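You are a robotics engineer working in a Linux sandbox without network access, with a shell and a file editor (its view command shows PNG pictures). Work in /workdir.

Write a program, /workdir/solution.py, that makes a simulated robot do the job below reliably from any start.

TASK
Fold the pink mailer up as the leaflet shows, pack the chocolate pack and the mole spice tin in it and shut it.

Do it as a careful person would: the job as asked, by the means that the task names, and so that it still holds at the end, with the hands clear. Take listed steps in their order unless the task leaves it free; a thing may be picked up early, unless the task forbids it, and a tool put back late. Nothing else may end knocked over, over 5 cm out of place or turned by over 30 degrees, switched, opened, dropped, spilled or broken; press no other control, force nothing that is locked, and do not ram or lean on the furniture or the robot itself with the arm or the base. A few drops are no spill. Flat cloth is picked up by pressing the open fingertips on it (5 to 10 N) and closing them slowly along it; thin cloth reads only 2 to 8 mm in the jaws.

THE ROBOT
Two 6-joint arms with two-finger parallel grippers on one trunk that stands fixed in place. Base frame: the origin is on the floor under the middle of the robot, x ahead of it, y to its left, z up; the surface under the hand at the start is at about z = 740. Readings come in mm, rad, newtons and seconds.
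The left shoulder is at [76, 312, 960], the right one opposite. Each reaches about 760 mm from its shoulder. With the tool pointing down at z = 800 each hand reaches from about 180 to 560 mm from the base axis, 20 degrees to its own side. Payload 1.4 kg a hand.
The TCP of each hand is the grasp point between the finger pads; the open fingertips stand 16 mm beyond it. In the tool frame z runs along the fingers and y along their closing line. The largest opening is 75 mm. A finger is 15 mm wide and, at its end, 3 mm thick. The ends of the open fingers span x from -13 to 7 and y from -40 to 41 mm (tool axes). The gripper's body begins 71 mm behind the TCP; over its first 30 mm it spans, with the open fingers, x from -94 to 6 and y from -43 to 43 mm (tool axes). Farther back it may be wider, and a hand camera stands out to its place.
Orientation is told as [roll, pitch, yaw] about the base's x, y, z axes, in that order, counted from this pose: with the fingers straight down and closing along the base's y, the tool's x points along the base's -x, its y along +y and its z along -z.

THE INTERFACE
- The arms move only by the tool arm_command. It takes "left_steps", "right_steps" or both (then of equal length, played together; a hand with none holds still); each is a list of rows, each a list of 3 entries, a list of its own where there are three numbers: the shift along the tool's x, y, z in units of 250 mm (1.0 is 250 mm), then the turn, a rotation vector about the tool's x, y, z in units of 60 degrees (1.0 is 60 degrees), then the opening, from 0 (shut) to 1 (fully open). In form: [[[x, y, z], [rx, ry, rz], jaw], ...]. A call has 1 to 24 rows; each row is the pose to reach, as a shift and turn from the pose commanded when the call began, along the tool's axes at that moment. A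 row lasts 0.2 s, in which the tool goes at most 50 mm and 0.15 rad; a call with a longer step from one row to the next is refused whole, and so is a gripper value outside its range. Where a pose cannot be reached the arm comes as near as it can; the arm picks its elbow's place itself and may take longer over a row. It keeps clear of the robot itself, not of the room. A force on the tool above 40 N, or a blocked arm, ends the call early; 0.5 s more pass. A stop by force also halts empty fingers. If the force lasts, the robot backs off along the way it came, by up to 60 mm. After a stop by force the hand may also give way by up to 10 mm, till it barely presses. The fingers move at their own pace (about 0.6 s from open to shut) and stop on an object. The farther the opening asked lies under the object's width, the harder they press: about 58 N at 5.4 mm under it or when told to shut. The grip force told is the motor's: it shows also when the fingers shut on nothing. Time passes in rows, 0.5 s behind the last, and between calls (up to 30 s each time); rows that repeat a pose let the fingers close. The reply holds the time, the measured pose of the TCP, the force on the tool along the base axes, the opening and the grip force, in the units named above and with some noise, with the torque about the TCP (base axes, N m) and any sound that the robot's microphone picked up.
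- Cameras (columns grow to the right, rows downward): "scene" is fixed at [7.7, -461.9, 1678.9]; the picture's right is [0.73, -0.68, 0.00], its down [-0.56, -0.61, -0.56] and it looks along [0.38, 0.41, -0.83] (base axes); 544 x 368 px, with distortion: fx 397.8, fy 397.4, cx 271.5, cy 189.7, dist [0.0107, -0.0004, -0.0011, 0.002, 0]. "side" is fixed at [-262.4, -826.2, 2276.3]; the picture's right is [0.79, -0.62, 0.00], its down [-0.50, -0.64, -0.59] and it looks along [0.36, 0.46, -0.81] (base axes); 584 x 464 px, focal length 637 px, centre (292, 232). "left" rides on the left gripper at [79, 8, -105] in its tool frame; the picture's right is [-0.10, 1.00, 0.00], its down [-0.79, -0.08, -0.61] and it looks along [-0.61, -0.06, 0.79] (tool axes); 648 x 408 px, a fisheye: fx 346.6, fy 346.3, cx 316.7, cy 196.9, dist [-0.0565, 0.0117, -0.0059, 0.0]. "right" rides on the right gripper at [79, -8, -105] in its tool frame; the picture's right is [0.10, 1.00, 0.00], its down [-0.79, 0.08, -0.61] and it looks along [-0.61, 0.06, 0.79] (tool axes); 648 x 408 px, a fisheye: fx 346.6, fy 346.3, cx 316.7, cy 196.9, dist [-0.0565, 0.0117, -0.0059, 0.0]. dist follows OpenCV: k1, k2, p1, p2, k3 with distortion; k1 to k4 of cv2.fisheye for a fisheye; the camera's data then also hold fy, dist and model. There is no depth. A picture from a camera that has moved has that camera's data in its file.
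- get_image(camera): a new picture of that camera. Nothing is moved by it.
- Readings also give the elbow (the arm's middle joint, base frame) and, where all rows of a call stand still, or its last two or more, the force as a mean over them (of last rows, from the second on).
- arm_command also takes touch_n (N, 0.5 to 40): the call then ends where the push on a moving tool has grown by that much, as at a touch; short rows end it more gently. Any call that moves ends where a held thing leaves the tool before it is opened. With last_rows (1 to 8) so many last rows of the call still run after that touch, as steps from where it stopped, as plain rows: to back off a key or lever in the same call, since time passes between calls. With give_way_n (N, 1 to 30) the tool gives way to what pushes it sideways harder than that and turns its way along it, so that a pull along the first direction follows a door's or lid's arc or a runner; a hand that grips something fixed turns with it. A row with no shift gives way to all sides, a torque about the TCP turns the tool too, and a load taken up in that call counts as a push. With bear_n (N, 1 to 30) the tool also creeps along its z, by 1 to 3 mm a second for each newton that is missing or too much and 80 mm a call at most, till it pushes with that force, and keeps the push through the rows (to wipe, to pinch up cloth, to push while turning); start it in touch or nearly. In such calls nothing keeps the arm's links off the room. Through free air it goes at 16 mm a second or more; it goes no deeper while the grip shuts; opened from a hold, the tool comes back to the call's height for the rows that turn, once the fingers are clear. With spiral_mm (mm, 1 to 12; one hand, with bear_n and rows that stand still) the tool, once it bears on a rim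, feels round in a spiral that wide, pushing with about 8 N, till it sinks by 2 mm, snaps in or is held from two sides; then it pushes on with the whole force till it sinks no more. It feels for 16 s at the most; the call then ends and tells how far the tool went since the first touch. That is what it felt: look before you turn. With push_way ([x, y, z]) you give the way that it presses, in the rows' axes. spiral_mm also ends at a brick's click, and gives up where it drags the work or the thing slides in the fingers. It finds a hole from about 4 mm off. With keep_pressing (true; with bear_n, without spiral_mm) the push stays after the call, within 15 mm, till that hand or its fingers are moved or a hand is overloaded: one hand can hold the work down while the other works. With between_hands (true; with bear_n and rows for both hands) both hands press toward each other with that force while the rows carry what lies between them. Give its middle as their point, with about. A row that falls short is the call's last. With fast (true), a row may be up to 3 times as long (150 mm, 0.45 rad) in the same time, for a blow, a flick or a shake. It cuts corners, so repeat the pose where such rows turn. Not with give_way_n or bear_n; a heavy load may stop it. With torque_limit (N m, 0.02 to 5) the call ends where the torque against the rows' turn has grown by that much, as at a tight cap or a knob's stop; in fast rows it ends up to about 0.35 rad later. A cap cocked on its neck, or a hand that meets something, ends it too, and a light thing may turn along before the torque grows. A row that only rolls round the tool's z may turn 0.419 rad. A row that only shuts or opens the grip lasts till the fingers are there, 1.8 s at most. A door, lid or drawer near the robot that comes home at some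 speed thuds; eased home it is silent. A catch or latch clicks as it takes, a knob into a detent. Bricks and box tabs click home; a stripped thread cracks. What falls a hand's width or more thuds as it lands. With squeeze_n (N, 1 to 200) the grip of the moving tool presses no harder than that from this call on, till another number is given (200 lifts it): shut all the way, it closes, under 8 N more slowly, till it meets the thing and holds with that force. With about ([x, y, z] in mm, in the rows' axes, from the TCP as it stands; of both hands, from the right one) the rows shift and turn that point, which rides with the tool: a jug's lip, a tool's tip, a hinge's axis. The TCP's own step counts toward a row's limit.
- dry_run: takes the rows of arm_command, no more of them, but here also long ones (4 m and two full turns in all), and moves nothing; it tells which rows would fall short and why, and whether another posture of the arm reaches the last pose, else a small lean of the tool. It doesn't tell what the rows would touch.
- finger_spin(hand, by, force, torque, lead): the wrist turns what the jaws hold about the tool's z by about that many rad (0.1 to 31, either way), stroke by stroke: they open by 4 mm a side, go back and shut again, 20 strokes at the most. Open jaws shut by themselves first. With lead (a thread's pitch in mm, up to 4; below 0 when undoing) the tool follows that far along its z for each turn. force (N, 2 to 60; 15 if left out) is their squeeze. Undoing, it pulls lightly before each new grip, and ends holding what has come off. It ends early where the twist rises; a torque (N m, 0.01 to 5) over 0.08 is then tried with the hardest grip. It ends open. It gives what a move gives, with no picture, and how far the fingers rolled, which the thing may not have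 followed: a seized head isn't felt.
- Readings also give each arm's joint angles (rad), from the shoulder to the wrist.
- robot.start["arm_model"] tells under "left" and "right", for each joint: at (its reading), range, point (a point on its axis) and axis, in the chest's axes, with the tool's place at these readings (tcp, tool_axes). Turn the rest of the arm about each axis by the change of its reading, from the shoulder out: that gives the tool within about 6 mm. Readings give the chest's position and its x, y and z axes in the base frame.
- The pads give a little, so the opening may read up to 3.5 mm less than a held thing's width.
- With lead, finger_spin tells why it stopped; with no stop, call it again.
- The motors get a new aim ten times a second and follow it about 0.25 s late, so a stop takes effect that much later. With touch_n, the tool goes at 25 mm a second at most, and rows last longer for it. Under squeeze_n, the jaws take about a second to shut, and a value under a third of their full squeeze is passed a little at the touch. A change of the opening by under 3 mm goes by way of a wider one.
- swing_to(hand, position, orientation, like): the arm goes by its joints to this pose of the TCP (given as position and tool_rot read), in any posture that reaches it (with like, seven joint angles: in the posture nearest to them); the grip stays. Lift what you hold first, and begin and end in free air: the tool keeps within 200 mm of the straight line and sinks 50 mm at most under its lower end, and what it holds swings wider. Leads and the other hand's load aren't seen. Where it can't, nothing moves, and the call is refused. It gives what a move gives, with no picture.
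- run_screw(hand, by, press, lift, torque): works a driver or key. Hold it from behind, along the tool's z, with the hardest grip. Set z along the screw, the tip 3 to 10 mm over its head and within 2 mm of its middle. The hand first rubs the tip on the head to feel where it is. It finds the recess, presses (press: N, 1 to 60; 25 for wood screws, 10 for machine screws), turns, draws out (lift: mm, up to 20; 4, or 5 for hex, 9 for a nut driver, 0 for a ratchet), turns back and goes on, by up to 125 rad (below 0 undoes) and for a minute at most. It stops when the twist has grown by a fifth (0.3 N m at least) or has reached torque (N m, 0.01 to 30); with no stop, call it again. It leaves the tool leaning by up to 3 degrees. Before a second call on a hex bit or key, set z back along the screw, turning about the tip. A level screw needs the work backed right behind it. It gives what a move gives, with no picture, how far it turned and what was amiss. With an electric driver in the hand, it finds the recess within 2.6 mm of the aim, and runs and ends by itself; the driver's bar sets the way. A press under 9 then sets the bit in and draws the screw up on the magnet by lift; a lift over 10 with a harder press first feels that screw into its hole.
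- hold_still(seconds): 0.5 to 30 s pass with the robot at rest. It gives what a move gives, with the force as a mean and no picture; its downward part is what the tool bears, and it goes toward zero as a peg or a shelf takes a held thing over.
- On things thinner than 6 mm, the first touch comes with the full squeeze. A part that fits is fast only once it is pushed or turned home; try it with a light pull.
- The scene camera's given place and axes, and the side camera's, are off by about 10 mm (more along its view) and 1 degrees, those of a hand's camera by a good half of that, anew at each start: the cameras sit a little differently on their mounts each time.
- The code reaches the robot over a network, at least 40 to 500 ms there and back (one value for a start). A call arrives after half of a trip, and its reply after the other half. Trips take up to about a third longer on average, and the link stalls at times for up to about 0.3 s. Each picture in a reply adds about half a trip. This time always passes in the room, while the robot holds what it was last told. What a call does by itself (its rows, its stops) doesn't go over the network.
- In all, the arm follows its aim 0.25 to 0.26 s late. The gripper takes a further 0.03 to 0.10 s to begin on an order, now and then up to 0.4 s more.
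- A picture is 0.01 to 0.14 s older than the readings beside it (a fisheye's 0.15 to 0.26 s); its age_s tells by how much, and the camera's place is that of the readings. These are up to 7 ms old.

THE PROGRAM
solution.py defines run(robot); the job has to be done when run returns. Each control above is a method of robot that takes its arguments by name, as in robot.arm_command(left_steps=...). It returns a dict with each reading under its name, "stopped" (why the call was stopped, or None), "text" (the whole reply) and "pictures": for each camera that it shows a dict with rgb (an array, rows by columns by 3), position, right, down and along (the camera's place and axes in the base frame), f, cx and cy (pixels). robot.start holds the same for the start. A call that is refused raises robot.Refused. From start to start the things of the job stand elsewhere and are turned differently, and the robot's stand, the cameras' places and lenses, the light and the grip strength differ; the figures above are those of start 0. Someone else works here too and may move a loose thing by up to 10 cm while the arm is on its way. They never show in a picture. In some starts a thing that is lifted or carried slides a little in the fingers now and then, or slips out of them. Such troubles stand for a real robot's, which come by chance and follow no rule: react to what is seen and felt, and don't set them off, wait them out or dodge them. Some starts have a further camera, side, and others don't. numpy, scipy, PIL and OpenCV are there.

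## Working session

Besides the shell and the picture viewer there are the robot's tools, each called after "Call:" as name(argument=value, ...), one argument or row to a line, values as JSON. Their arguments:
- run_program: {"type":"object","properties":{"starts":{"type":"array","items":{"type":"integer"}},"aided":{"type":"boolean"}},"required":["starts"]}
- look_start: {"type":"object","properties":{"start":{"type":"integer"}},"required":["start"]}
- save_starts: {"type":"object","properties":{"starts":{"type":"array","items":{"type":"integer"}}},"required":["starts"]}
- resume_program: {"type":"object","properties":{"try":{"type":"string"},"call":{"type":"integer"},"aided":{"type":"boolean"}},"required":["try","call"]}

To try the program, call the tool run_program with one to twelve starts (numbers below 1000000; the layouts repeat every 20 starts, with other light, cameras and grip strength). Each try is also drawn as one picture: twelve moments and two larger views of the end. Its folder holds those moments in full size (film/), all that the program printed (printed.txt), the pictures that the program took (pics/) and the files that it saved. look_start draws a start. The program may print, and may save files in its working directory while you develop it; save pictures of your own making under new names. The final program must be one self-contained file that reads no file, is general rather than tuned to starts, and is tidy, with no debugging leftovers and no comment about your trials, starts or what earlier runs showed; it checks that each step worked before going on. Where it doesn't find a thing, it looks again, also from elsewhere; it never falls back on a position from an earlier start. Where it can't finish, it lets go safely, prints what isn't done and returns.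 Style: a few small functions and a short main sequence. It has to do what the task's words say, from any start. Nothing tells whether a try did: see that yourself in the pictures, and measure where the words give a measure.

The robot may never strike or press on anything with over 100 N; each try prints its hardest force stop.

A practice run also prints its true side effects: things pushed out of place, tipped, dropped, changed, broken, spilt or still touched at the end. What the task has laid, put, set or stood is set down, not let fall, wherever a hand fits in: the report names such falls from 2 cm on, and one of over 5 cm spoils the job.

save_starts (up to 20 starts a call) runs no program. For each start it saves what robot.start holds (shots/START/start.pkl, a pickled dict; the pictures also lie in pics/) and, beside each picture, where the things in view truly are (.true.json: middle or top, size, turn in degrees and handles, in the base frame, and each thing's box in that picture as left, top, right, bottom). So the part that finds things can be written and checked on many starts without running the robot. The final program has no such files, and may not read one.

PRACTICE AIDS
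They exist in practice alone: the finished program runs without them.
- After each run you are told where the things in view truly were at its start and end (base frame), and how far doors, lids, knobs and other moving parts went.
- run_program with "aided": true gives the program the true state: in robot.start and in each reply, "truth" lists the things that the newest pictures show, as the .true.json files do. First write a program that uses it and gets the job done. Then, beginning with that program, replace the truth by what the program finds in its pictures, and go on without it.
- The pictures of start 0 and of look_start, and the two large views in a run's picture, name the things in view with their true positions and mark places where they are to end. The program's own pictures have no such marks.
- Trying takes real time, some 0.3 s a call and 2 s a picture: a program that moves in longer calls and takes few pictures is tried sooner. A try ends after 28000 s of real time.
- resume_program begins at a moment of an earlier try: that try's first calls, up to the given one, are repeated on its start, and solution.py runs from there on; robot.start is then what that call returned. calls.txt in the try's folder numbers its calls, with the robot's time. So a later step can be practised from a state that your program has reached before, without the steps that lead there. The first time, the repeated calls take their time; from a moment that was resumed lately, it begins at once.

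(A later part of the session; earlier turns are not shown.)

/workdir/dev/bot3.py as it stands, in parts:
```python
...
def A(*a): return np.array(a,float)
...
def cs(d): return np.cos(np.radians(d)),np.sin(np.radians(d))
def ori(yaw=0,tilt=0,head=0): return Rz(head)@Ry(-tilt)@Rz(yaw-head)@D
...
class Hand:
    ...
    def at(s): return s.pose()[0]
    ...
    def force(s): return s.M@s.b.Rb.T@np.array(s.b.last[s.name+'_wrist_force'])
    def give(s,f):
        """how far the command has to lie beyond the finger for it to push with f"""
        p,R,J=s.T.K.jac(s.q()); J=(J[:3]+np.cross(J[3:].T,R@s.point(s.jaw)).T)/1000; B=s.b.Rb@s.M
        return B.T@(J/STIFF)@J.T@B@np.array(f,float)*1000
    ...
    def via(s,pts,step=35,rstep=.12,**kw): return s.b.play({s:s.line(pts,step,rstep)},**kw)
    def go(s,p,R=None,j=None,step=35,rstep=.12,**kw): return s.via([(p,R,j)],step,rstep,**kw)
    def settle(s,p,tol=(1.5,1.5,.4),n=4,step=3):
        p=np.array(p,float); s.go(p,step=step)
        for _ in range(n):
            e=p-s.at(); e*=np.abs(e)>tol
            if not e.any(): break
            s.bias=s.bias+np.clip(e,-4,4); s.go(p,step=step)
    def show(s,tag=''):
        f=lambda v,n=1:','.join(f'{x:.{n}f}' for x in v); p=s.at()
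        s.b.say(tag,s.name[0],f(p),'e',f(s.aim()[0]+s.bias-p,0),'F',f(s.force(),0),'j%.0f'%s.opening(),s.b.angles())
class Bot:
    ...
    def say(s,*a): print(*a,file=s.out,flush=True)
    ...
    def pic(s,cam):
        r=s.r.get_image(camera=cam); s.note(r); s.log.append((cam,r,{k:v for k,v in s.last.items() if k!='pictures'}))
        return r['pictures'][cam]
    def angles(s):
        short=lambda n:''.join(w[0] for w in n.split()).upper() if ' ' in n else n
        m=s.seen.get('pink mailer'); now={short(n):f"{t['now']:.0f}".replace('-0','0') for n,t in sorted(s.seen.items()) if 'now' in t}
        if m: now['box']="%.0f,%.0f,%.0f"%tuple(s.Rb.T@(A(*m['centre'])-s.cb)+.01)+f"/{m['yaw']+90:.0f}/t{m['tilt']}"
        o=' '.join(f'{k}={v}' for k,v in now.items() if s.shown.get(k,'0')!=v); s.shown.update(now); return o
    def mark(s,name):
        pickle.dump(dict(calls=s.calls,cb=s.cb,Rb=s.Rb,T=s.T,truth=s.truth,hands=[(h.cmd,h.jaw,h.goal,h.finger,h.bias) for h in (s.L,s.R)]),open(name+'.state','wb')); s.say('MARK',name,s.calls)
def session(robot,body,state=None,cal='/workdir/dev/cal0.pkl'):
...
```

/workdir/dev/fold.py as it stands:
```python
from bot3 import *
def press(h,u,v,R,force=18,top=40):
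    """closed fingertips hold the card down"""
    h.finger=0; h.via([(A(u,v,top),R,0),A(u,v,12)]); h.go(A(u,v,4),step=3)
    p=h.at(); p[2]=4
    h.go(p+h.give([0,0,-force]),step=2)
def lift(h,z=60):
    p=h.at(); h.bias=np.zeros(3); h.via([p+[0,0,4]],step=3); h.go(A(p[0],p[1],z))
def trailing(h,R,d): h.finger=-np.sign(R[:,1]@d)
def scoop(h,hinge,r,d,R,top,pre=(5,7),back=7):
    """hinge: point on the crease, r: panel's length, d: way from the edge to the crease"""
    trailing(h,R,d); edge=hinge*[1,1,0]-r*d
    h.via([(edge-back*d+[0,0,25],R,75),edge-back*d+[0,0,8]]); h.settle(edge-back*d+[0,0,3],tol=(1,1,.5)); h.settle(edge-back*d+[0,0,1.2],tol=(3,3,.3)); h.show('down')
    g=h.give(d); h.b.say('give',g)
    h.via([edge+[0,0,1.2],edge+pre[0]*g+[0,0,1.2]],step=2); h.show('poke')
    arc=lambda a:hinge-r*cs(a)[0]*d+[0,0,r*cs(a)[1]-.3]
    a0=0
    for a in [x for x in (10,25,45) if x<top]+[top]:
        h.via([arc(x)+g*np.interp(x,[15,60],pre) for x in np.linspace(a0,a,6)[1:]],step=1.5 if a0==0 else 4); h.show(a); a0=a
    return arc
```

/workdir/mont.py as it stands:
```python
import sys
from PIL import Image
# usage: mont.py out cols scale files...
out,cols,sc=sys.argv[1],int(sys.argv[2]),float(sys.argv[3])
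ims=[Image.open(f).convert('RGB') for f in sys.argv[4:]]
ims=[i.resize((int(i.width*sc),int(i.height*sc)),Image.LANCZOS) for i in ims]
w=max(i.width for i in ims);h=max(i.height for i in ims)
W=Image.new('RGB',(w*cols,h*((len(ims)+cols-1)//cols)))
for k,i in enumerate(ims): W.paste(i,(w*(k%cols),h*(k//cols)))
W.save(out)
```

```bash
cd /workdir; cat > solution.py <<'E'
import sys; sys.path.insert(0,'/workdir/dev')
from fold import *
def body(b):
    L,R=b.L,b.R
    press(R,15,40,ori(0,30,-90),22); R.show('hold')
    d=A(1,0,0); h=L
    L.go(A(-60,90,80),ori(-90,5,0),75); b.mark('held')
    for lean,pre in ((5,5),(5,9),(15,7)):
        Rs=ori(-90,lean,0); trailing(h,Rs,d); edge=A(-113.7,40,0); back=6
        h.via([(edge-back*d+[0,0,20],Rs,75),edge-back*d+[0,0,8]]); h.settle(edge-back*d+[0,0,3],tol=(1,1,.5)); h.settle(edge-back*d+[0,0,1.2],tol=(3,3,.3)); h.show('down')
        g=h.give(d); b.say(lean,pre,g)
        h.via([edge+[0,0,1.2],edge+pre*g+[0,0,1.2]],step=2); h.show('poke')
        for z in (2.5,4,5.5,7,9,12):
            h.go(edge+pre*g+[0,0,z],step=1); h.show(b.seen['front wall']['now'])
        h.go(edge-back*d+[0,0,15])
def run(robot): session(robot,body,'017_start0/flat')
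E
```

```text
(no output)
```

Call:
resume_program(
  try="runs/017_start0",
  call=4,
  aided=true,
)

```text
start 0: the program ran to its end; ended at 83 s after 45 calls; force stops 0; side effects: gift box is still touched; picture: runs/019_start0/film.png
truly, at the start (base frame, mm): pink mailer middle [318.0, 10.0, 741.0], turned -92.0 degrees; chocolate pack middle [591.0, 195.0, 750.0], turned -7.0 degrees; pink mailer inside top [322.0, 10.0, 743.0], turned -92.0 degrees; mole spice tin middle [509.0, -191.0, 750.0], turned -144.0 degrees; masa trough middle [531.0, -632.0, 752.0], turned -82.0 degrees; pink mailer left inner wall middle [323.0, 199.0, 741.0], turned to -0.0 degrees (shut 90.0, open 0.0); pink mailer right inner wall middle [313.0, -179.0, 741.0], turned to -0.0 degrees (shut 90.0, open 0.0); crank grip middle [705.0, -535.0, 767.0], turned -90.0 degrees; pink mailer left wall top middle [323.0, 165.0, 741.0], turned to -0.0 degrees (shut 90.0, open 0.0); pink mailer right wall top middle [314.0, -145.0, 741.0], turned to -0.0 degrees (shut 90.0, open 0.0); pink mailer left outer wall middle [322.0, 130.0, 741.0], turned to -0.0 degrees (shut 90.0, open 0.0)
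truly, at the end (base frame, mm): pink mailer middle [341.0, 1.0, 741.0], turned -94.0 degrees; chocolate pack middle [591.0, 195.0, 750.0], turned -7.0 degrees; pink mailer inside top [345.0, 1.0, 743.0], turned -94.0 degrees; mole spice tin middle [509.0, -191.0, 750.0], turned -144.0 degrees; pink mailer front wall middle [258.0, 6.0, 742.0], turned to 0.3 degrees (shut 90.0, open 0.0); pink mailer right outer wall middle [333.0, -119.0, 741.0], turned to 0.0 degrees (shut 90.0, open 0.0); pink mailer left front ear middle [266.0, 113.0, 742.0], turned to 0.0 degrees (shut 90.0, open 0.0); pink mailer back wall middle [424.0, -4.0, 741.0], turned to 0.0 degrees (shut 90.0, open 0.0); pink mailer right back ear middle [416.0, -111.0, 742.0], turned to 0.0 degrees (shut 90.0, open 0.0); pink mailer right wall top middle [331.0, -154.0, 742.0], turned to 0.0 degrees (shut 90.0, open 0.0); pink mailer right front ear middle [253.0, -101.0, 742.0], turned to 0.0 degrees (shut 90.0, open 0.0); pink mailer left outer wall middle [349.0, 121.0, 742.0], turned to 0.3 degrees (shut 90.0, open 0.0); pink mailer right inner wall middle [329.0, -187.0, 742.0], turned to -0.0 degrees (shut 90.0, open 0.0); pink mailer lid middle [505.0, -9.0, 742.0], turned to -0.0 degrees (shut 90.0, open 0.0); pink mailer left wall top middle [351.0, 156.0, 742.0], turned to 0.1 degrees (shut 90.0, open 0.0); pink mailer right lid wing middle [499.0, -109.0, 742.0], turned to 0.0 degrees (shut 90.0, open 0.0)
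truly, parts that move: pink mailer left inner wall turns from 90 (shut) to 0 (open) degrees: -0 at the start, -0 to -0 on the way, -0 at the end; pink mailer right inner wall turns from 90 (shut) to 0 (open) degrees: -0 at the start, -0 to -0 on the way, -0 at the end; pink mailer left wall top turns from 90 (shut) to 0 (open) degrees: -0 at the start, -0 to 0.2 on the way, 0.1 at the end; pink mailer right wall top turns from 90 (shut) to 0 (open) degrees: -0 at the start, -0 to 0.1 on the way, 0 at the end; pink mailer left outer wall turns from 90 (shut) to 0 (open) degrees: -0 at the start, -0 to 0.4 on the way, 0.3 at the end; pink mailer right outer wall turns from 90 (shut) to 0 (open) degrees: -0 at the start, -0 to -0 on the way, 0 at the end; pink mailer right back ear turns from 90 (shut) to 0 (open) degrees: 0 at the start, 0 to 0 on the way, 0 at the end; pink mailer left back ear turns from 90 (shut) to 0 (open) degrees: 0 at the start, 0 to 0 on the way, 0 at the end
```

```bash
cd /workdir; R=$(ls -d runs/* | tail -1); cat $R/out.txt
```

```text
hold r 11.2,41.1,0.8 e 0,21,-21 F -1,1,17 j0 box=0,0,1/-2/t0
MARK held 8
down l -119.1,39.7,1.3 e -1,0,-2 F 0,1,2 j75 
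5 5 [ 2.58 -0.17  0.01]
poke l -111.2,39.6,1.0 e 10,-0,-2 F -6,2,1 j75 FW=1
0.8 l -111.0,39.5,1.2 e 10,-0,-1 F -5,1,1 j75 
1.3 l -111.0,39.5,2.0 e 10,-0,-0 F -3,1,-1 j75 
1.7 l -110.7,39.4,2.8 e 10,-0,1 F -3,-2,-3 j75 FW=2
2.8 l -110.1,39.6,4.4 e 9,-0,1 F -2,-1,-3 j75 FW=3
1.2 l -104.4,39.5,6.3 e 4,-0,1 F 0,-1,-2 j75 FW=1
1.1 l -102.2,38.1,9.5 e 1,1,0 F 1,-2,-3 j75 
down l -119.5,40.6,1.0 e 1,0,-0 F 0,0,0 j75 
5 9 [ 2.58 -0.17 -0.  ]
poke l -102.6,43.8,2.8 e 13,-4,-2 F -3,1,3 j75 FW=0 box=2,1,1/-3/t0
-0.0 l -100.1,43.5,3.4 e 11,-4,-1 F -1,-1,1 j75 
-0.0 l -92.6,40.0,3.9 e 3,-0,-0 F 3,-3,-2 j75 
-0.0 l -91.0,39.4,4.9 e 2,0,0 F 1,-3,-1 j75 
0.0 l -90.8,38.9,5.6 e 2,1,1 F 2,-3,-1 j75 
0.0 l -90.8,38.7,7.8 e 2,1,1 F 2,-2,-1 j75 
0.0 l -90.8,39.2,10.0 e 2,0,1 F -1,-1,-2 j75 
down l -120.2,39.8,1.4 e 2,0,-2 F -0,2,1 j75 
15 7 [ 2.44 -0.13  0.32]
poke l -107.7,41.5,1.9 e 12,-2,0 F -6,3,1 j75 box=2,1,1/-4/t0
0.4 l -107.7,41.5,2.2 e 12,-2,1 F -5,3,1 j75 
0.6 l -107.9,41.5,2.7 e 13,-2,2 F -5,1,-0 j75 FW=1
0.6 l -107.6,41.9,3.7 e 12,-3,3 F -3,-1,-2 j75 
0.3 l -99.1,41.0,5.9 e 4,-2,2 F -1,0,-3 j75 FW=0
0.3 l -97.4,38.8,8.4 e 2,0,1 F 0,-1,-2 j75 
0.3 l -96.9,38.3,11.5 e 2,1,1 F 0,-0,-3 j75 
```

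```bash
cd /workdir
cat > solution.py <<'E'
import sys; sys.path.insert(0,'/workdir/dev')
from fold import *
def body(b):
    L,R=b.L,b.R
    press(R,-10,30,ori(-90,20,-60),26); R.show('hold')
    d=A(0,-1,0); h=L
    L.go(A(60,200,60),ori(0,60,-90),75); b.mark('held')
    for lean,u,name in ((69,72,'left back ear'),(60,72,'left back ear')):
        Rs=ori(0,lean,-90); trailing(h,Rs,d); edge=A(u,132,0); z0=2.3
        h.via([(edge-8*d+[0,0,20],Rs,75),edge-8*d+[0,0,8]]); h.settle(edge-8*d+[0,0,4],tol=(1,1,.5)); h.go(edge-8*d+[0,0,z0-1],step=2); h.show('down')
        b.say(lean,h.give(d),h.give([0,0,1]))
        for x,z in ((-1,-1),(1,-1),(2.5,-1),(2.5,2),(2.5,5),(2.5,8),(4,8),(6,8),(8,8),(10,8)):
            h.go(edge+x*d+[0,0,z0+z],step=1); h.show(f"{x},{z} {b.seen[name]['now']}")
        h.go(edge-8*d+[0,0,15]); h.bias*=0
def run(robot): session(robot,body,'017_start0/flat')
E
```

```text
(no output)
```

Call:
resume_program(
  try="runs/017_start0",
  call=4,
  aided=true,
)

```text
start 0: the program ran to its end; ended at 74 s after 37 calls; force stops 0; side effects: gift box is still touched; picture: runs/020_start0/film.png
truly, at the start (base frame, mm): pink mailer middle [318.0, 10.0, 741.0], turned -92.0 degrees; chocolate pack middle [591.0, 195.0, 750.0], turned -7.0 degrees; pink mailer inside top [322.0, 10.0, 743.0], turned -92.0 degrees; mole spice tin middle [509.0, -191.0, 750.0], turned -144.0 degrees; masa trough middle [531.0, -632.0, 752.0], turned -82.0 degrees; pink mailer left inner wall middle [323.0, 199.0, 741.0], turned to -0.0 degrees (shut 90.0, open 0.0); pink mailer right inner wall middle [313.0, -179.0, 741.0], turned to -0.0 degrees (shut 90.0, open 0.0); crank grip middle [705.0, -535.0, 767.0], turned -90.0 degrees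; pink mailer left wall top middle [323.0, 165.0, 741.0], turned to -0.0 degrees (shut 90.0, open 0.0); pink mailer right wall top middle [314.0, -145.0, 741.0], turned to -0.0 degrees (shut 90.0, open 0.0); pink mailer left outer wall middle [322.0, 130.0, 741.0], turned to -0.0 degrees (shut 90.0, open 0.0)
truly, at the end (base frame, mm): pink mailer middle [339.0, 1.0, 741.0], turned -92.0 degrees; chocolate pack middle [591.0, 195.0, 750.0], turned -7.0 degrees; pink mailer inside top [343.0, 1.0, 743.0], turned -92.0 degrees; mole spice tin middle [509.0, -191.0, 750.0], turned -144.0 degrees; pink mailer left back ear middle [425.0, 105.0, 742.0], turned to 0.6 degrees (shut 90.0, open 0.0); pink mailer front wall middle [257.0, 4.0, 742.0], turned to 0.0 degrees (shut 90.0, open 0.0); pink mailer left outer wall middle [344.0, 121.0, 741.0], turned to 0.0 degrees (shut 90.0, open 0.0); pink mailer left wall top middle [345.0, 155.0, 742.0], turned to 0.2 degrees (shut 90.0, open 0.0); pink mailer right outer wall middle [335.0, -119.0, 742.0], turned to 0.1 degrees (shut 90.0, open 0.0); pink mailer right front ear middle [254.0, -104.0, 742.0], turned to 0.0 degrees (shut 90.0, open 0.0); pink mailer left inner wall middle [346.0, 189.0, 742.0], turned to -0.0 degrees (shut 90.0, open 0.0); pink mailer back wall middle [422.0, -2.0, 741.0], turned to 0.0 degrees (shut 90.0, open 0.0); pink mailer left lid wing middle [507.0, 94.0, 742.0], turned to 0.0 degrees (shut 90.0, open 0.0); pink mailer right back ear middle [417.0, -110.0, 742.0], turned to 0.0 degrees (shut 90.0, open 0.0); pink mailer right wall top middle [333.0, -154.0, 742.0], turned to 0.0 degrees (shut 90.0, open 0.0); pink mailer left front ear middle [262.0, 111.0, 742.0], turned to 0.0 degrees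 (shut 90.0, open 0.0)
truly, parts that move: pink mailer left inner wall turns from 90 (shut) to 0 (open) degrees: -0 at the start, -0 to -0 on the way, -0 at the end; pink mailer right inner wall turns from 90 (shut) to 0 (open) degrees: -0 at the start, -0 to -0 on the way, -0 at the end; pink mailer left wall top turns from 90 (shut) to 0 (open) degrees: -0 at the start, -0 to 0.2 on the way, 0.2 at the end; pink mailer right wall top turns from 90 (shut) to 0 (open) degrees: -0 at the start, -0 to 0.1 on the way, 0 at the end; pink mailer left outer wall turns from 90 (shut) to 0 (open) degrees: -0 at the start, -0 to -0 on the way, 0 at the end; pink mailer right outer wall turns from 90 (shut) to 0 (open) degrees: -0 at the start, -0 to 0.1 on the way, 0.1 at the end; pink mailer right back ear turns from 90 (shut) to 0 (open) degrees: 0 at the start, 0 to 0 on the way, 0 at the end; pink mailer left back ear turns from 90 (shut) to 0 (open) degrees: 0 at the start, 0 to 3.6 on the way, 0.6 at the end
```

```bash
cd /workdir; R=$(ls -d runs/* | tail -1); cat $R/out.txt
```

```text
hold r -14.8,32.7,-1.2 e -18,15,-14 F -3,2,27 j0 box=0,0,1/-2/t0
MARK held 8
down l 73.4,139.9,2.3 e -0,0,-1 F -3,-2,2 j75 
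69 [-0.32 -1.18  0.86] [-0.04 -0.86  1.95]
-1,-1 0.0 l 73.4,133.6,2.5 e -0,-1,-1 F 2,3,0 j75 
1,-1 0.0 l 72.6,130.8,2.4 e 1,0,-1 F 3,6,1 j75 
2.5,-1 0.1 l 72.6,129.8,2.3 e 1,-0,-1 F 2,4,1 j75 
2.5,2 0.2 l 72.4,130.1,3.2 e 1,-1,1 F 2,1,-3 j75 
2.5,5 1.2 l 71.7,130.0,6.7 e 1,-0,1 F -0,0,-2 j75 LBE=1
2.5,8 1.2 l 72.5,129.8,9.5 e 1,-0,1 F 1,1,-3 j75 
4,8 1.2 l 72.3,127.9,10.3 e 1,0,0 F 3,1,-3 j75 
6,8 1.2 l 72.6,126.0,9.4 e 1,-0,1 F 4,2,-2 j75 
8,8 1.2 l 72.3,123.3,9.7 e 1,1,1 F 3,2,-3 j75 
10,8 1.2 l 71.9,121.9,10.1 e 1,0,0 F 2,2,-3 j75 
down l 71.9,139.0,2.7 e 0,1,-1 F -3,-1,2 j75 box=-0,1,1/-2/t0
60 [-0.38 -1.39  0.94] [-0.1  -0.94  1.7 ]
-1,-1 1.2 l 71.7,133.3,2.3 e 0,-0,-1 F 3,4,1 j75 
1,-1 1.2 l 71.6,131.4,2.0 e 0,-0,-1 F 0,3,1 j75 
2.5,-1 1.2 l 71.8,130.0,2.1 e 0,-0,-1 F -0,3,1 j75 
2.5,2 1.3 l 71.6,130.3,3.0 e 0,-1,1 F 2,2,-2 j75 
2.5,5 3.6 l 71.6,130.0,4.6 e 0,-1,3 F 2,2,-3 j75 LBE=4
2.5,8 0.6 l 71.6,130.1,8.1 e 0,-1,2 F 3,1,-2 j75 LBE=1
4,8 0.6 l 71.1,128.1,9.1 e 1,-0,1 F 1,1,-2 j75 
6,8 0.6 l 71.2,126.8,9.5 e 1,-1,1 F -0,-0,0 j75 
8,8 0.6 l 70.9,123.8,9.2 e 1,0,1 F 3,1,-2 j75 
10,8 0.6 l 71.9,122.2,9.1 e 0,-0,1 F 1,1,-1 j75 
```

```bash
cd /workdir; cat > solution.py <<'E'
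import sys; sys.path.insert(0,'/workdir/dev')
from fold import *
def body(b):
    L,R=b.L,b.R
    press(R,25,25,ori(0,25,-90),26); R.show('hold')
    d=A(1,0,0); h=L
    L.go(A(-60,90,80),ori(-90,5,0),75); b.mark('held')
    for lean,pre,zp,st in ((3,3,-1,4),(3,5,-1,4),(3,7,-1,4),(3,5,-1,1),(3,7,-2.5,2),(3,10,-2.5,2),(12,5,-1,4),(12,8,-2,2),(20,6,-1,2),(20,10,-2,2)):
        Rs=ori(-90,lean,0); trailing(h,Rs,d); back=4
        t=b.seen['front wall']; n=np.cross(t['axis'],[0,0,1]); piv=b.Rb.T@(A(*t['pivot'])-b.cb); m=b.seen['pink mailer']
        edge=A(piv[0]-62.2-45*np.sin(np.radians(m['yaw']+92)),45,0)
        h.via([(edge-back*d+[0,0,15],Rs,75),edge-back*d+[0,0,6]]); h.settle(edge-back*d+[0,0,1.3],tol=(2,3,.3))
        g=h.give(d)
        h.via([edge+[0,0,1.3],edge+2*g+[0,0,1],edge+2*g+[0,0,zp],edge+pre*g+[0,0,zp]],step=2)
        o=f'{lean} {pre} {zp} {st}: {(h.at()-edge).round(1)[::2]} F{h.force().round()[::2]} {b.seen["front wall"]["now"]}'
        for z in (5,10,18):
            h.go(edge+pre*g+[z*z/124,0,z],step=st); o+=f' | {(h.at()-edge).round(1)[::2]} {b.seen["front wall"]["now"]}'
            if h.at()[2]-b.seen["front wall"]["now"]*1.08>4: break
        b.say(o,b.angles())
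        h.go(edge-2*back*d+[0,0,20])
def run(robot): session(robot,body,'017_start0/flat')
E
```

```text
(no output)
```

Call:
resume_program(
  try="runs/017_start0",
  call=4,
  aided=true,
)

```text
start 0: the program ran to its end; ended at 145 s after 75 calls; force stops 0; side effects: gift box is still touched; picture: runs/021_start0/film.png
truly, at the start (base frame, mm): pink mailer middle [318.0, 10.0, 741.0], turned -92.0 degrees; chocolate pack middle [591.0, 195.0, 750.0], turned -7.0 degrees; pink mailer inside top [322.0, 10.0, 743.0], turned -92.0 degrees; mole spice tin middle [509.0, -191.0, 750.0], turned -144.0 degrees; masa trough middle [531.0, -632.0, 752.0], turned -82.0 degrees; pink mailer left inner wall middle [323.0, 199.0, 741.0], turned to -0.0 degrees (shut 90.0, open 0.0); pink mailer right inner wall middle [313.0, -179.0, 741.0], turned to -0.0 degrees (shut 90.0, open 0.0); crank grip middle [705.0, -535.0, 767.0], turned -90.0 degrees; pink mailer left wall top middle [323.0, 165.0, 741.0], turned to -0.0 degrees (shut 90.0, open 0.0); pink mailer right wall top middle [314.0, -145.0, 741.0], turned to -0.0 degrees (shut 90.0, open 0.0); pink mailer left outer wall middle [322.0, 130.0, 741.0], turned to -0.0 degrees (shut 90.0, open 0.0)
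truly, at the end (base frame, mm): pink mailer middle [343.0, 4.0, 741.0], turned -95.0 degrees; chocolate pack middle [591.0, 195.0, 750.0], turned -7.0 degrees; pink mailer inside top [347.0, 3.0, 743.0], turned -95.0 degrees; mole spice tin middle [509.0, -191.0, 750.0], turned -144.0 degrees; pink mailer front wall middle [260.0, 10.0, 742.0], turned to 0.8 degrees (shut 90.0, open 0.0); pink mailer back wall middle [426.0, -3.0, 742.0], turned to 0.1 degrees (shut 90.0, open 0.0); pink mailer left front ear middle [270.0, 117.0, 742.0], turned to 0.0 degrees (shut 90.0, open 0.0); pink mailer right outer wall middle [333.0, -116.0, 742.0], turned to 0.0 degrees (shut 90.0, open 0.0); pink mailer right back ear middle [415.0, -110.0, 742.0], turned to 0.1 degrees (shut 90.0, open 0.0); pink mailer right wall top middle [330.0, -151.0, 742.0], turned to 0.0 degrees (shut 90.0, open 0.0); pink mailer left outer wall middle [353.0, 123.0, 742.0], turned to 0.2 degrees (shut 90.0, open 0.0); pink mailer right front ear middle [253.0, -97.0, 742.0], turned to 0.0 degrees (shut 90.0, open 0.0); pink mailer lid middle [507.0, -10.0, 742.0], turned to -0.1 degrees (shut 90.0, open 0.0); pink mailer left back ear middle [433.0, 104.0, 742.0], turned to 0.0 degrees (shut 90.0, open 0.0); pink mailer right lid wing middle [498.0, -110.0, 742.0], turned to 0.0 degrees (shut 90.0, open 0.0); pink mailer left wall top middle [355.0, 158.0, 742.0], turned to 0.1 degrees (shut 90.0, open 0.0)
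truly, parts that move: pink mailer left inner wall turns from 90 (shut) to 0 (open) degrees: -0 at the start, -0 to -0 on the way, -0 at the end; pink mailer right inner wall turns from 90 (shut) to 0 (open) degrees: -0 at the start, -0 to -0 on the way, -0 at the end; pink mailer left wall top turns from 90 (shut) to 0 (open) degrees: -0 at the start, -0 to 0.2 on the way, 0.1 at the end; pink mailer right wall top turns from 90 (shut) to 0 (open) degrees: -0 at the start, -0 to 0.1 on the way, 0 at the end; pink mailer left outer wall turns from 90 (shut) to 0 (open) degrees: -0 at the start, -0 to 0.2 on the way, 0.2 at the end; pink mailer right outer wall turns from 90 (shut) to 0 (open) degrees: -0 at the start, -0 to -0 on the way, 0 at the end; pink mailer right back ear turns from 90 (shut) to 0 (open) degrees: 0 at the start, 0 to 0.1 on the way, 0.1 at the end; pink mailer left back ear turns from 90 (shut) to 0 (open) degrees: 0 at the start, 0 to 0 on the way, 0 at the end
```

```bash
cd /workdir; R=$(ls -d runs/* | tail -1); cat $R/out.txt
```

```text
hold r 20.3,26.4,0.1 e -0,24,-23 F 1,2,22 j0 box=0,0,1/-2/t0
MARK held 8
3 3 -1 4: [ 2.7 -0.5] F[-5.  4.] 0.1 | [2.7 2.7] 2.1 | [6.5 8.5] 1.1 FW=1
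3 5 -1 4: [3.5 0.9] F[-7.  7.] 2.0 | [3.5 2.7] 2.7 | [3.4 6.7] 6.2 | [14.  16.1] 0.2 FW=0 box=-0,1,1/-2/t0
3 7 -1 4: [4.3 2.1] F[-9. 10.] 2.8 | [4.1 3.9] 3.2 | [5.  8.8] 7.4 | [18.  15.3] -0.0 box=-0,1,1/-3/t0
3 5 -1 1: [2.4 0.9] F[-7.  7.] 1.7 | [2.9 2.8] 2.1 | [3.1 7.6] 6.5 | [13.2 15.7] 0.5 
3 7 -2.5 2: [3.1 2.1] F[-10.  11.] 3.0 | [3.8 4.4] 3.4 | [4.5 7.6] 6.6 | [18.4 14.9] 0.3 box=1,2,1/-3/t0
3 10 -2.5 2: [4.2 4. ] F[-11.  16.] 5.1 | [4.4 5.9] 5.3 | [6.5 8.5] 6.7 | [26.2 14.7] 0.4 box=3,3,1/-4/t0
12 5 -1 4: [1.9 0.3] F[-6.  4.] 0.2 | [2.2 3.6] 2.4 | [5.3 8.8] 0.5 
12 8 -2 2: [2.9 0.1] F[-7.  2.] -0.0 | [3.2 4.4] 3.0 | [3.6 8.4] 6.7 | [19.9 18.4] -0.0 box=4,3,1/-5/t0
20 6 -1 2: [1.8 0.9] F[-6.  8.] -0.0 | [2.2 2.8] 1.1 | [10.5  9.8] 0.9 FW=1 box=4,4,1/-5/t0
  EXTRA ["left hand out of reach, approached as far as the arm can: row 1 (row 1: the arm would meet the robot's body; short by 5.0 mm and 0.0 rad)"]
RuntimeError('out of reach') ['body:20', 'go:44', 'via:43', 'play:82']
```

```bash
cd /workdir; cat > solution.py <<'E'
import sys; sys.path.insert(0,'/workdir/dev')
from fold import *
def body(b):
    L,R=b.L,b.R
    d=A(1,0,0); h=L
    for lean,pre,zp,st in ((3,5,-1,2),(3,8,-1,2)):
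        Rs=ori(-90,lean,0); trailing(h,Rs,d); back=4
        t=b.truth['front wall']; piv=b.Rb.T@(A(*t['pivot'])-b.cb); m=b.truth['pink mailer']
        edge=A(piv[0]-62.2-25*np.sin(np.radians(m['yaw']+92)),25,0)
        h.via([(edge-back*d+[0,0,15],Rs,75),edge-back*d+[0,0,6]]); h.settle(edge-back*d+[0,0,1.3],tol=(2,3,.3))
        g=h.give(d)
        h.via([edge+[0,0,1.3],edge+2*g+[0,0,1],edge+2*g+[0,0,zp],edge+pre*g+[0,0,zp]],step=2)
        for z in (5,8,10,11.5,13,14.5,16,18,20,23):
            h.go(edge+pre*g+[z*z/124,0,z],step=st); a=b.seen["front wall"]["now"]
            h.show(f"{z} {a} rel {h.at()[2]-1.5-62.2*cs(a)[1]:.1f} tilt {b.seen['pink mailer']['tilt']}")
            if z==8 and pre==5: b.pic('left')
            if h.at()[2]-a*1.08>5: break
        h.go(edge-2*back*d+[0,0,20])
def run(robot): session(robot,body,'021_start0/held')
E
```

```text
(no output)
```

Call:
resume_program(
  try="runs/021_start0",
  call=8,
  aided=true,
)

```text
start 0: the program ran to its end; ended at 57 s after 22 calls; force stops 0; side effects: gift box is still touched; picture: runs/022_start0/film.png
truly, at the start (base frame, mm): pink mailer middle [318.0, 10.0, 741.0], turned -92.0 degrees; chocolate pack middle [591.0, 195.0, 750.0], turned -7.0 degrees; pink mailer inside top [322.0, 10.0, 743.0], turned -92.0 degrees; mole spice tin middle [509.0, -191.0, 750.0], turned -144.0 degrees; masa trough middle [531.0, -632.0, 752.0], turned -82.0 degrees; pink mailer left inner wall middle [323.0, 199.0, 741.0], turned to -0.0 degrees (shut 90.0, open 0.0); pink mailer right inner wall middle [313.0, -179.0, 741.0], turned to -0.0 degrees (shut 90.0, open 0.0); crank grip middle [705.0, -535.0, 767.0], turned -90.0 degrees; pink mailer left wall top middle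 [323.0, 165.0, 741.0], turned to -0.0 degrees (shut 90.0, open 0.0); pink mailer right wall top middle [314.0, -145.0, 741.0], turned to -0.0 degrees (shut 90.0, open 0.0); pink mailer left outer wall middle [322.0, 130.0, 741.0], turned to -0.0 degrees (shut 90.0, open 0.0)
truly, at the end (base frame, mm): pink mailer middle [339.0, 1.0, 741.0], turned -92.0 degrees; chocolate pack middle [591.0, 195.0, 750.0], turned -7.0 degrees; pink mailer inside top [343.0, 1.0, 743.0], turned -92.0 degrees; mole spice tin middle [509.0, -191.0, 750.0], turned -144.0 degrees; pink mailer front wall middle [256.0, 4.0, 742.0], turned to 1.1 degrees (shut 90.0, open 0.0); pink mailer back wall middle [422.0, -3.0, 741.0], turned to 0.0 degrees (shut 90.0, open 0.0); pink mailer right outer wall middle [334.0, -119.0, 742.0], turned to 0.0 degrees (shut 90.0, open 0.0); pink mailer right back ear middle [416.0, -110.0, 742.0], turned to 0.0 degrees (shut 90.0, open 0.0); pink mailer left front ear middle [261.0, 111.0, 742.0], turned to 0.0 degrees (shut 90.0, open 0.0); pink mailer right wall top middle [333.0, -154.0, 742.0], turned to 0.0 degrees (shut 90.0, open 0.0); pink mailer right front ear middle [253.0, -104.0, 742.0], turned to 0.0 degrees (shut 90.0, open 0.0); pink mailer left outer wall middle [343.0, 121.0, 742.0], turned to 0.0 degrees (shut 90.0, open 0.0); pink mailer lid middle [503.0, -6.0, 742.0], turned to -0.0 degrees (shut 90.0, open 0.0); pink mailer left back ear middle [424.0, 105.0, 742.0], turned to 0.0 degrees (shut 90.0, open 0.0); pink mailer right lid wing middle [499.0, -106.0, 742.0], turned to 0.0 degrees (shut 90.0, open 0.0); pink mailer right inner wall middle [331.0, -188.0, 742.0], turned to -0.0 degrees (shut 90.0, open 0.0)
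truly, parts that move: pink mailer left inner wall turns from 90 (shut) to 0 (open) degrees: -0 at the start, -0 to -0 on the way, -0 at the end; pink mailer right inner wall turns from 90 (shut) to 0 (open) degrees: -0 at the start, -0 to -0 on the way, -0 at the end; pink mailer left wall top turns from 90 (shut) to 0 (open) degrees: -0 at the start, -0 to 0.2 on the way, 0.2 at the end; pink mailer right wall top turns from 90 (shut) to 0 (open) degrees: -0 at the start, -0 to 0.1 on the way, 0 at the end; pink mailer left outer wall turns from 90 (shut) to 0 (open) degrees: -0 at the start, -0 to -0 on the way, 0 at the end; pink mailer right outer wall turns from 90 (shut) to 0 (open) degrees: -0 at the start, -0 to -0 on the way, 0 at the end; pink mailer right back ear turns from 90 (shut) to 0 (open) degrees: 0 at the start, 0 to 0 on the way, 0 at the end; pink mailer left back ear turns from 90 (shut) to 0 (open) degrees: 0 at the start, 0 to 0 on the way, 0 at the end
```

```bash
cd /workdir; R=$(ls -d runs/* | tail -1); cat $R/out.txt; ls $R/pics
```

```text
5 2.0 rel -1.2 tilt 0 l -110.8,25.2,2.4 e 10,-1,1 F -4,-1,-2 j75 FW=2 box=0,0,1/-2/t0
8 4.8 rel -1.2 tilt 0 l -110.6,25.0,5.5 e 10,-1,1 F -3,-1,-3 j75 FW=5
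10 0.6 rel 5.4 tilt 0 l -104.8,25.9,7.5 e 4,-2,1 F -1,-1,-2 j75 FW=1 box=-0,1,1/-2/t0
5 1.2 rel 2.2 tilt 0 l -97.9,24.9,5.0 e 5,-1,0 F 1,-2,-2 j75 
8 1.1 rel 4.0 tilt 0 l -94.7,23.0,6.7 e 2,1,2 F 0,0,-2 j75 
025_left.json
025_left.png
```

```bash
cd /workdir
python3 mont.py pics/a.png 1 2 runs/022_start0/pics/025_left.png
```

```text
(no output)
```

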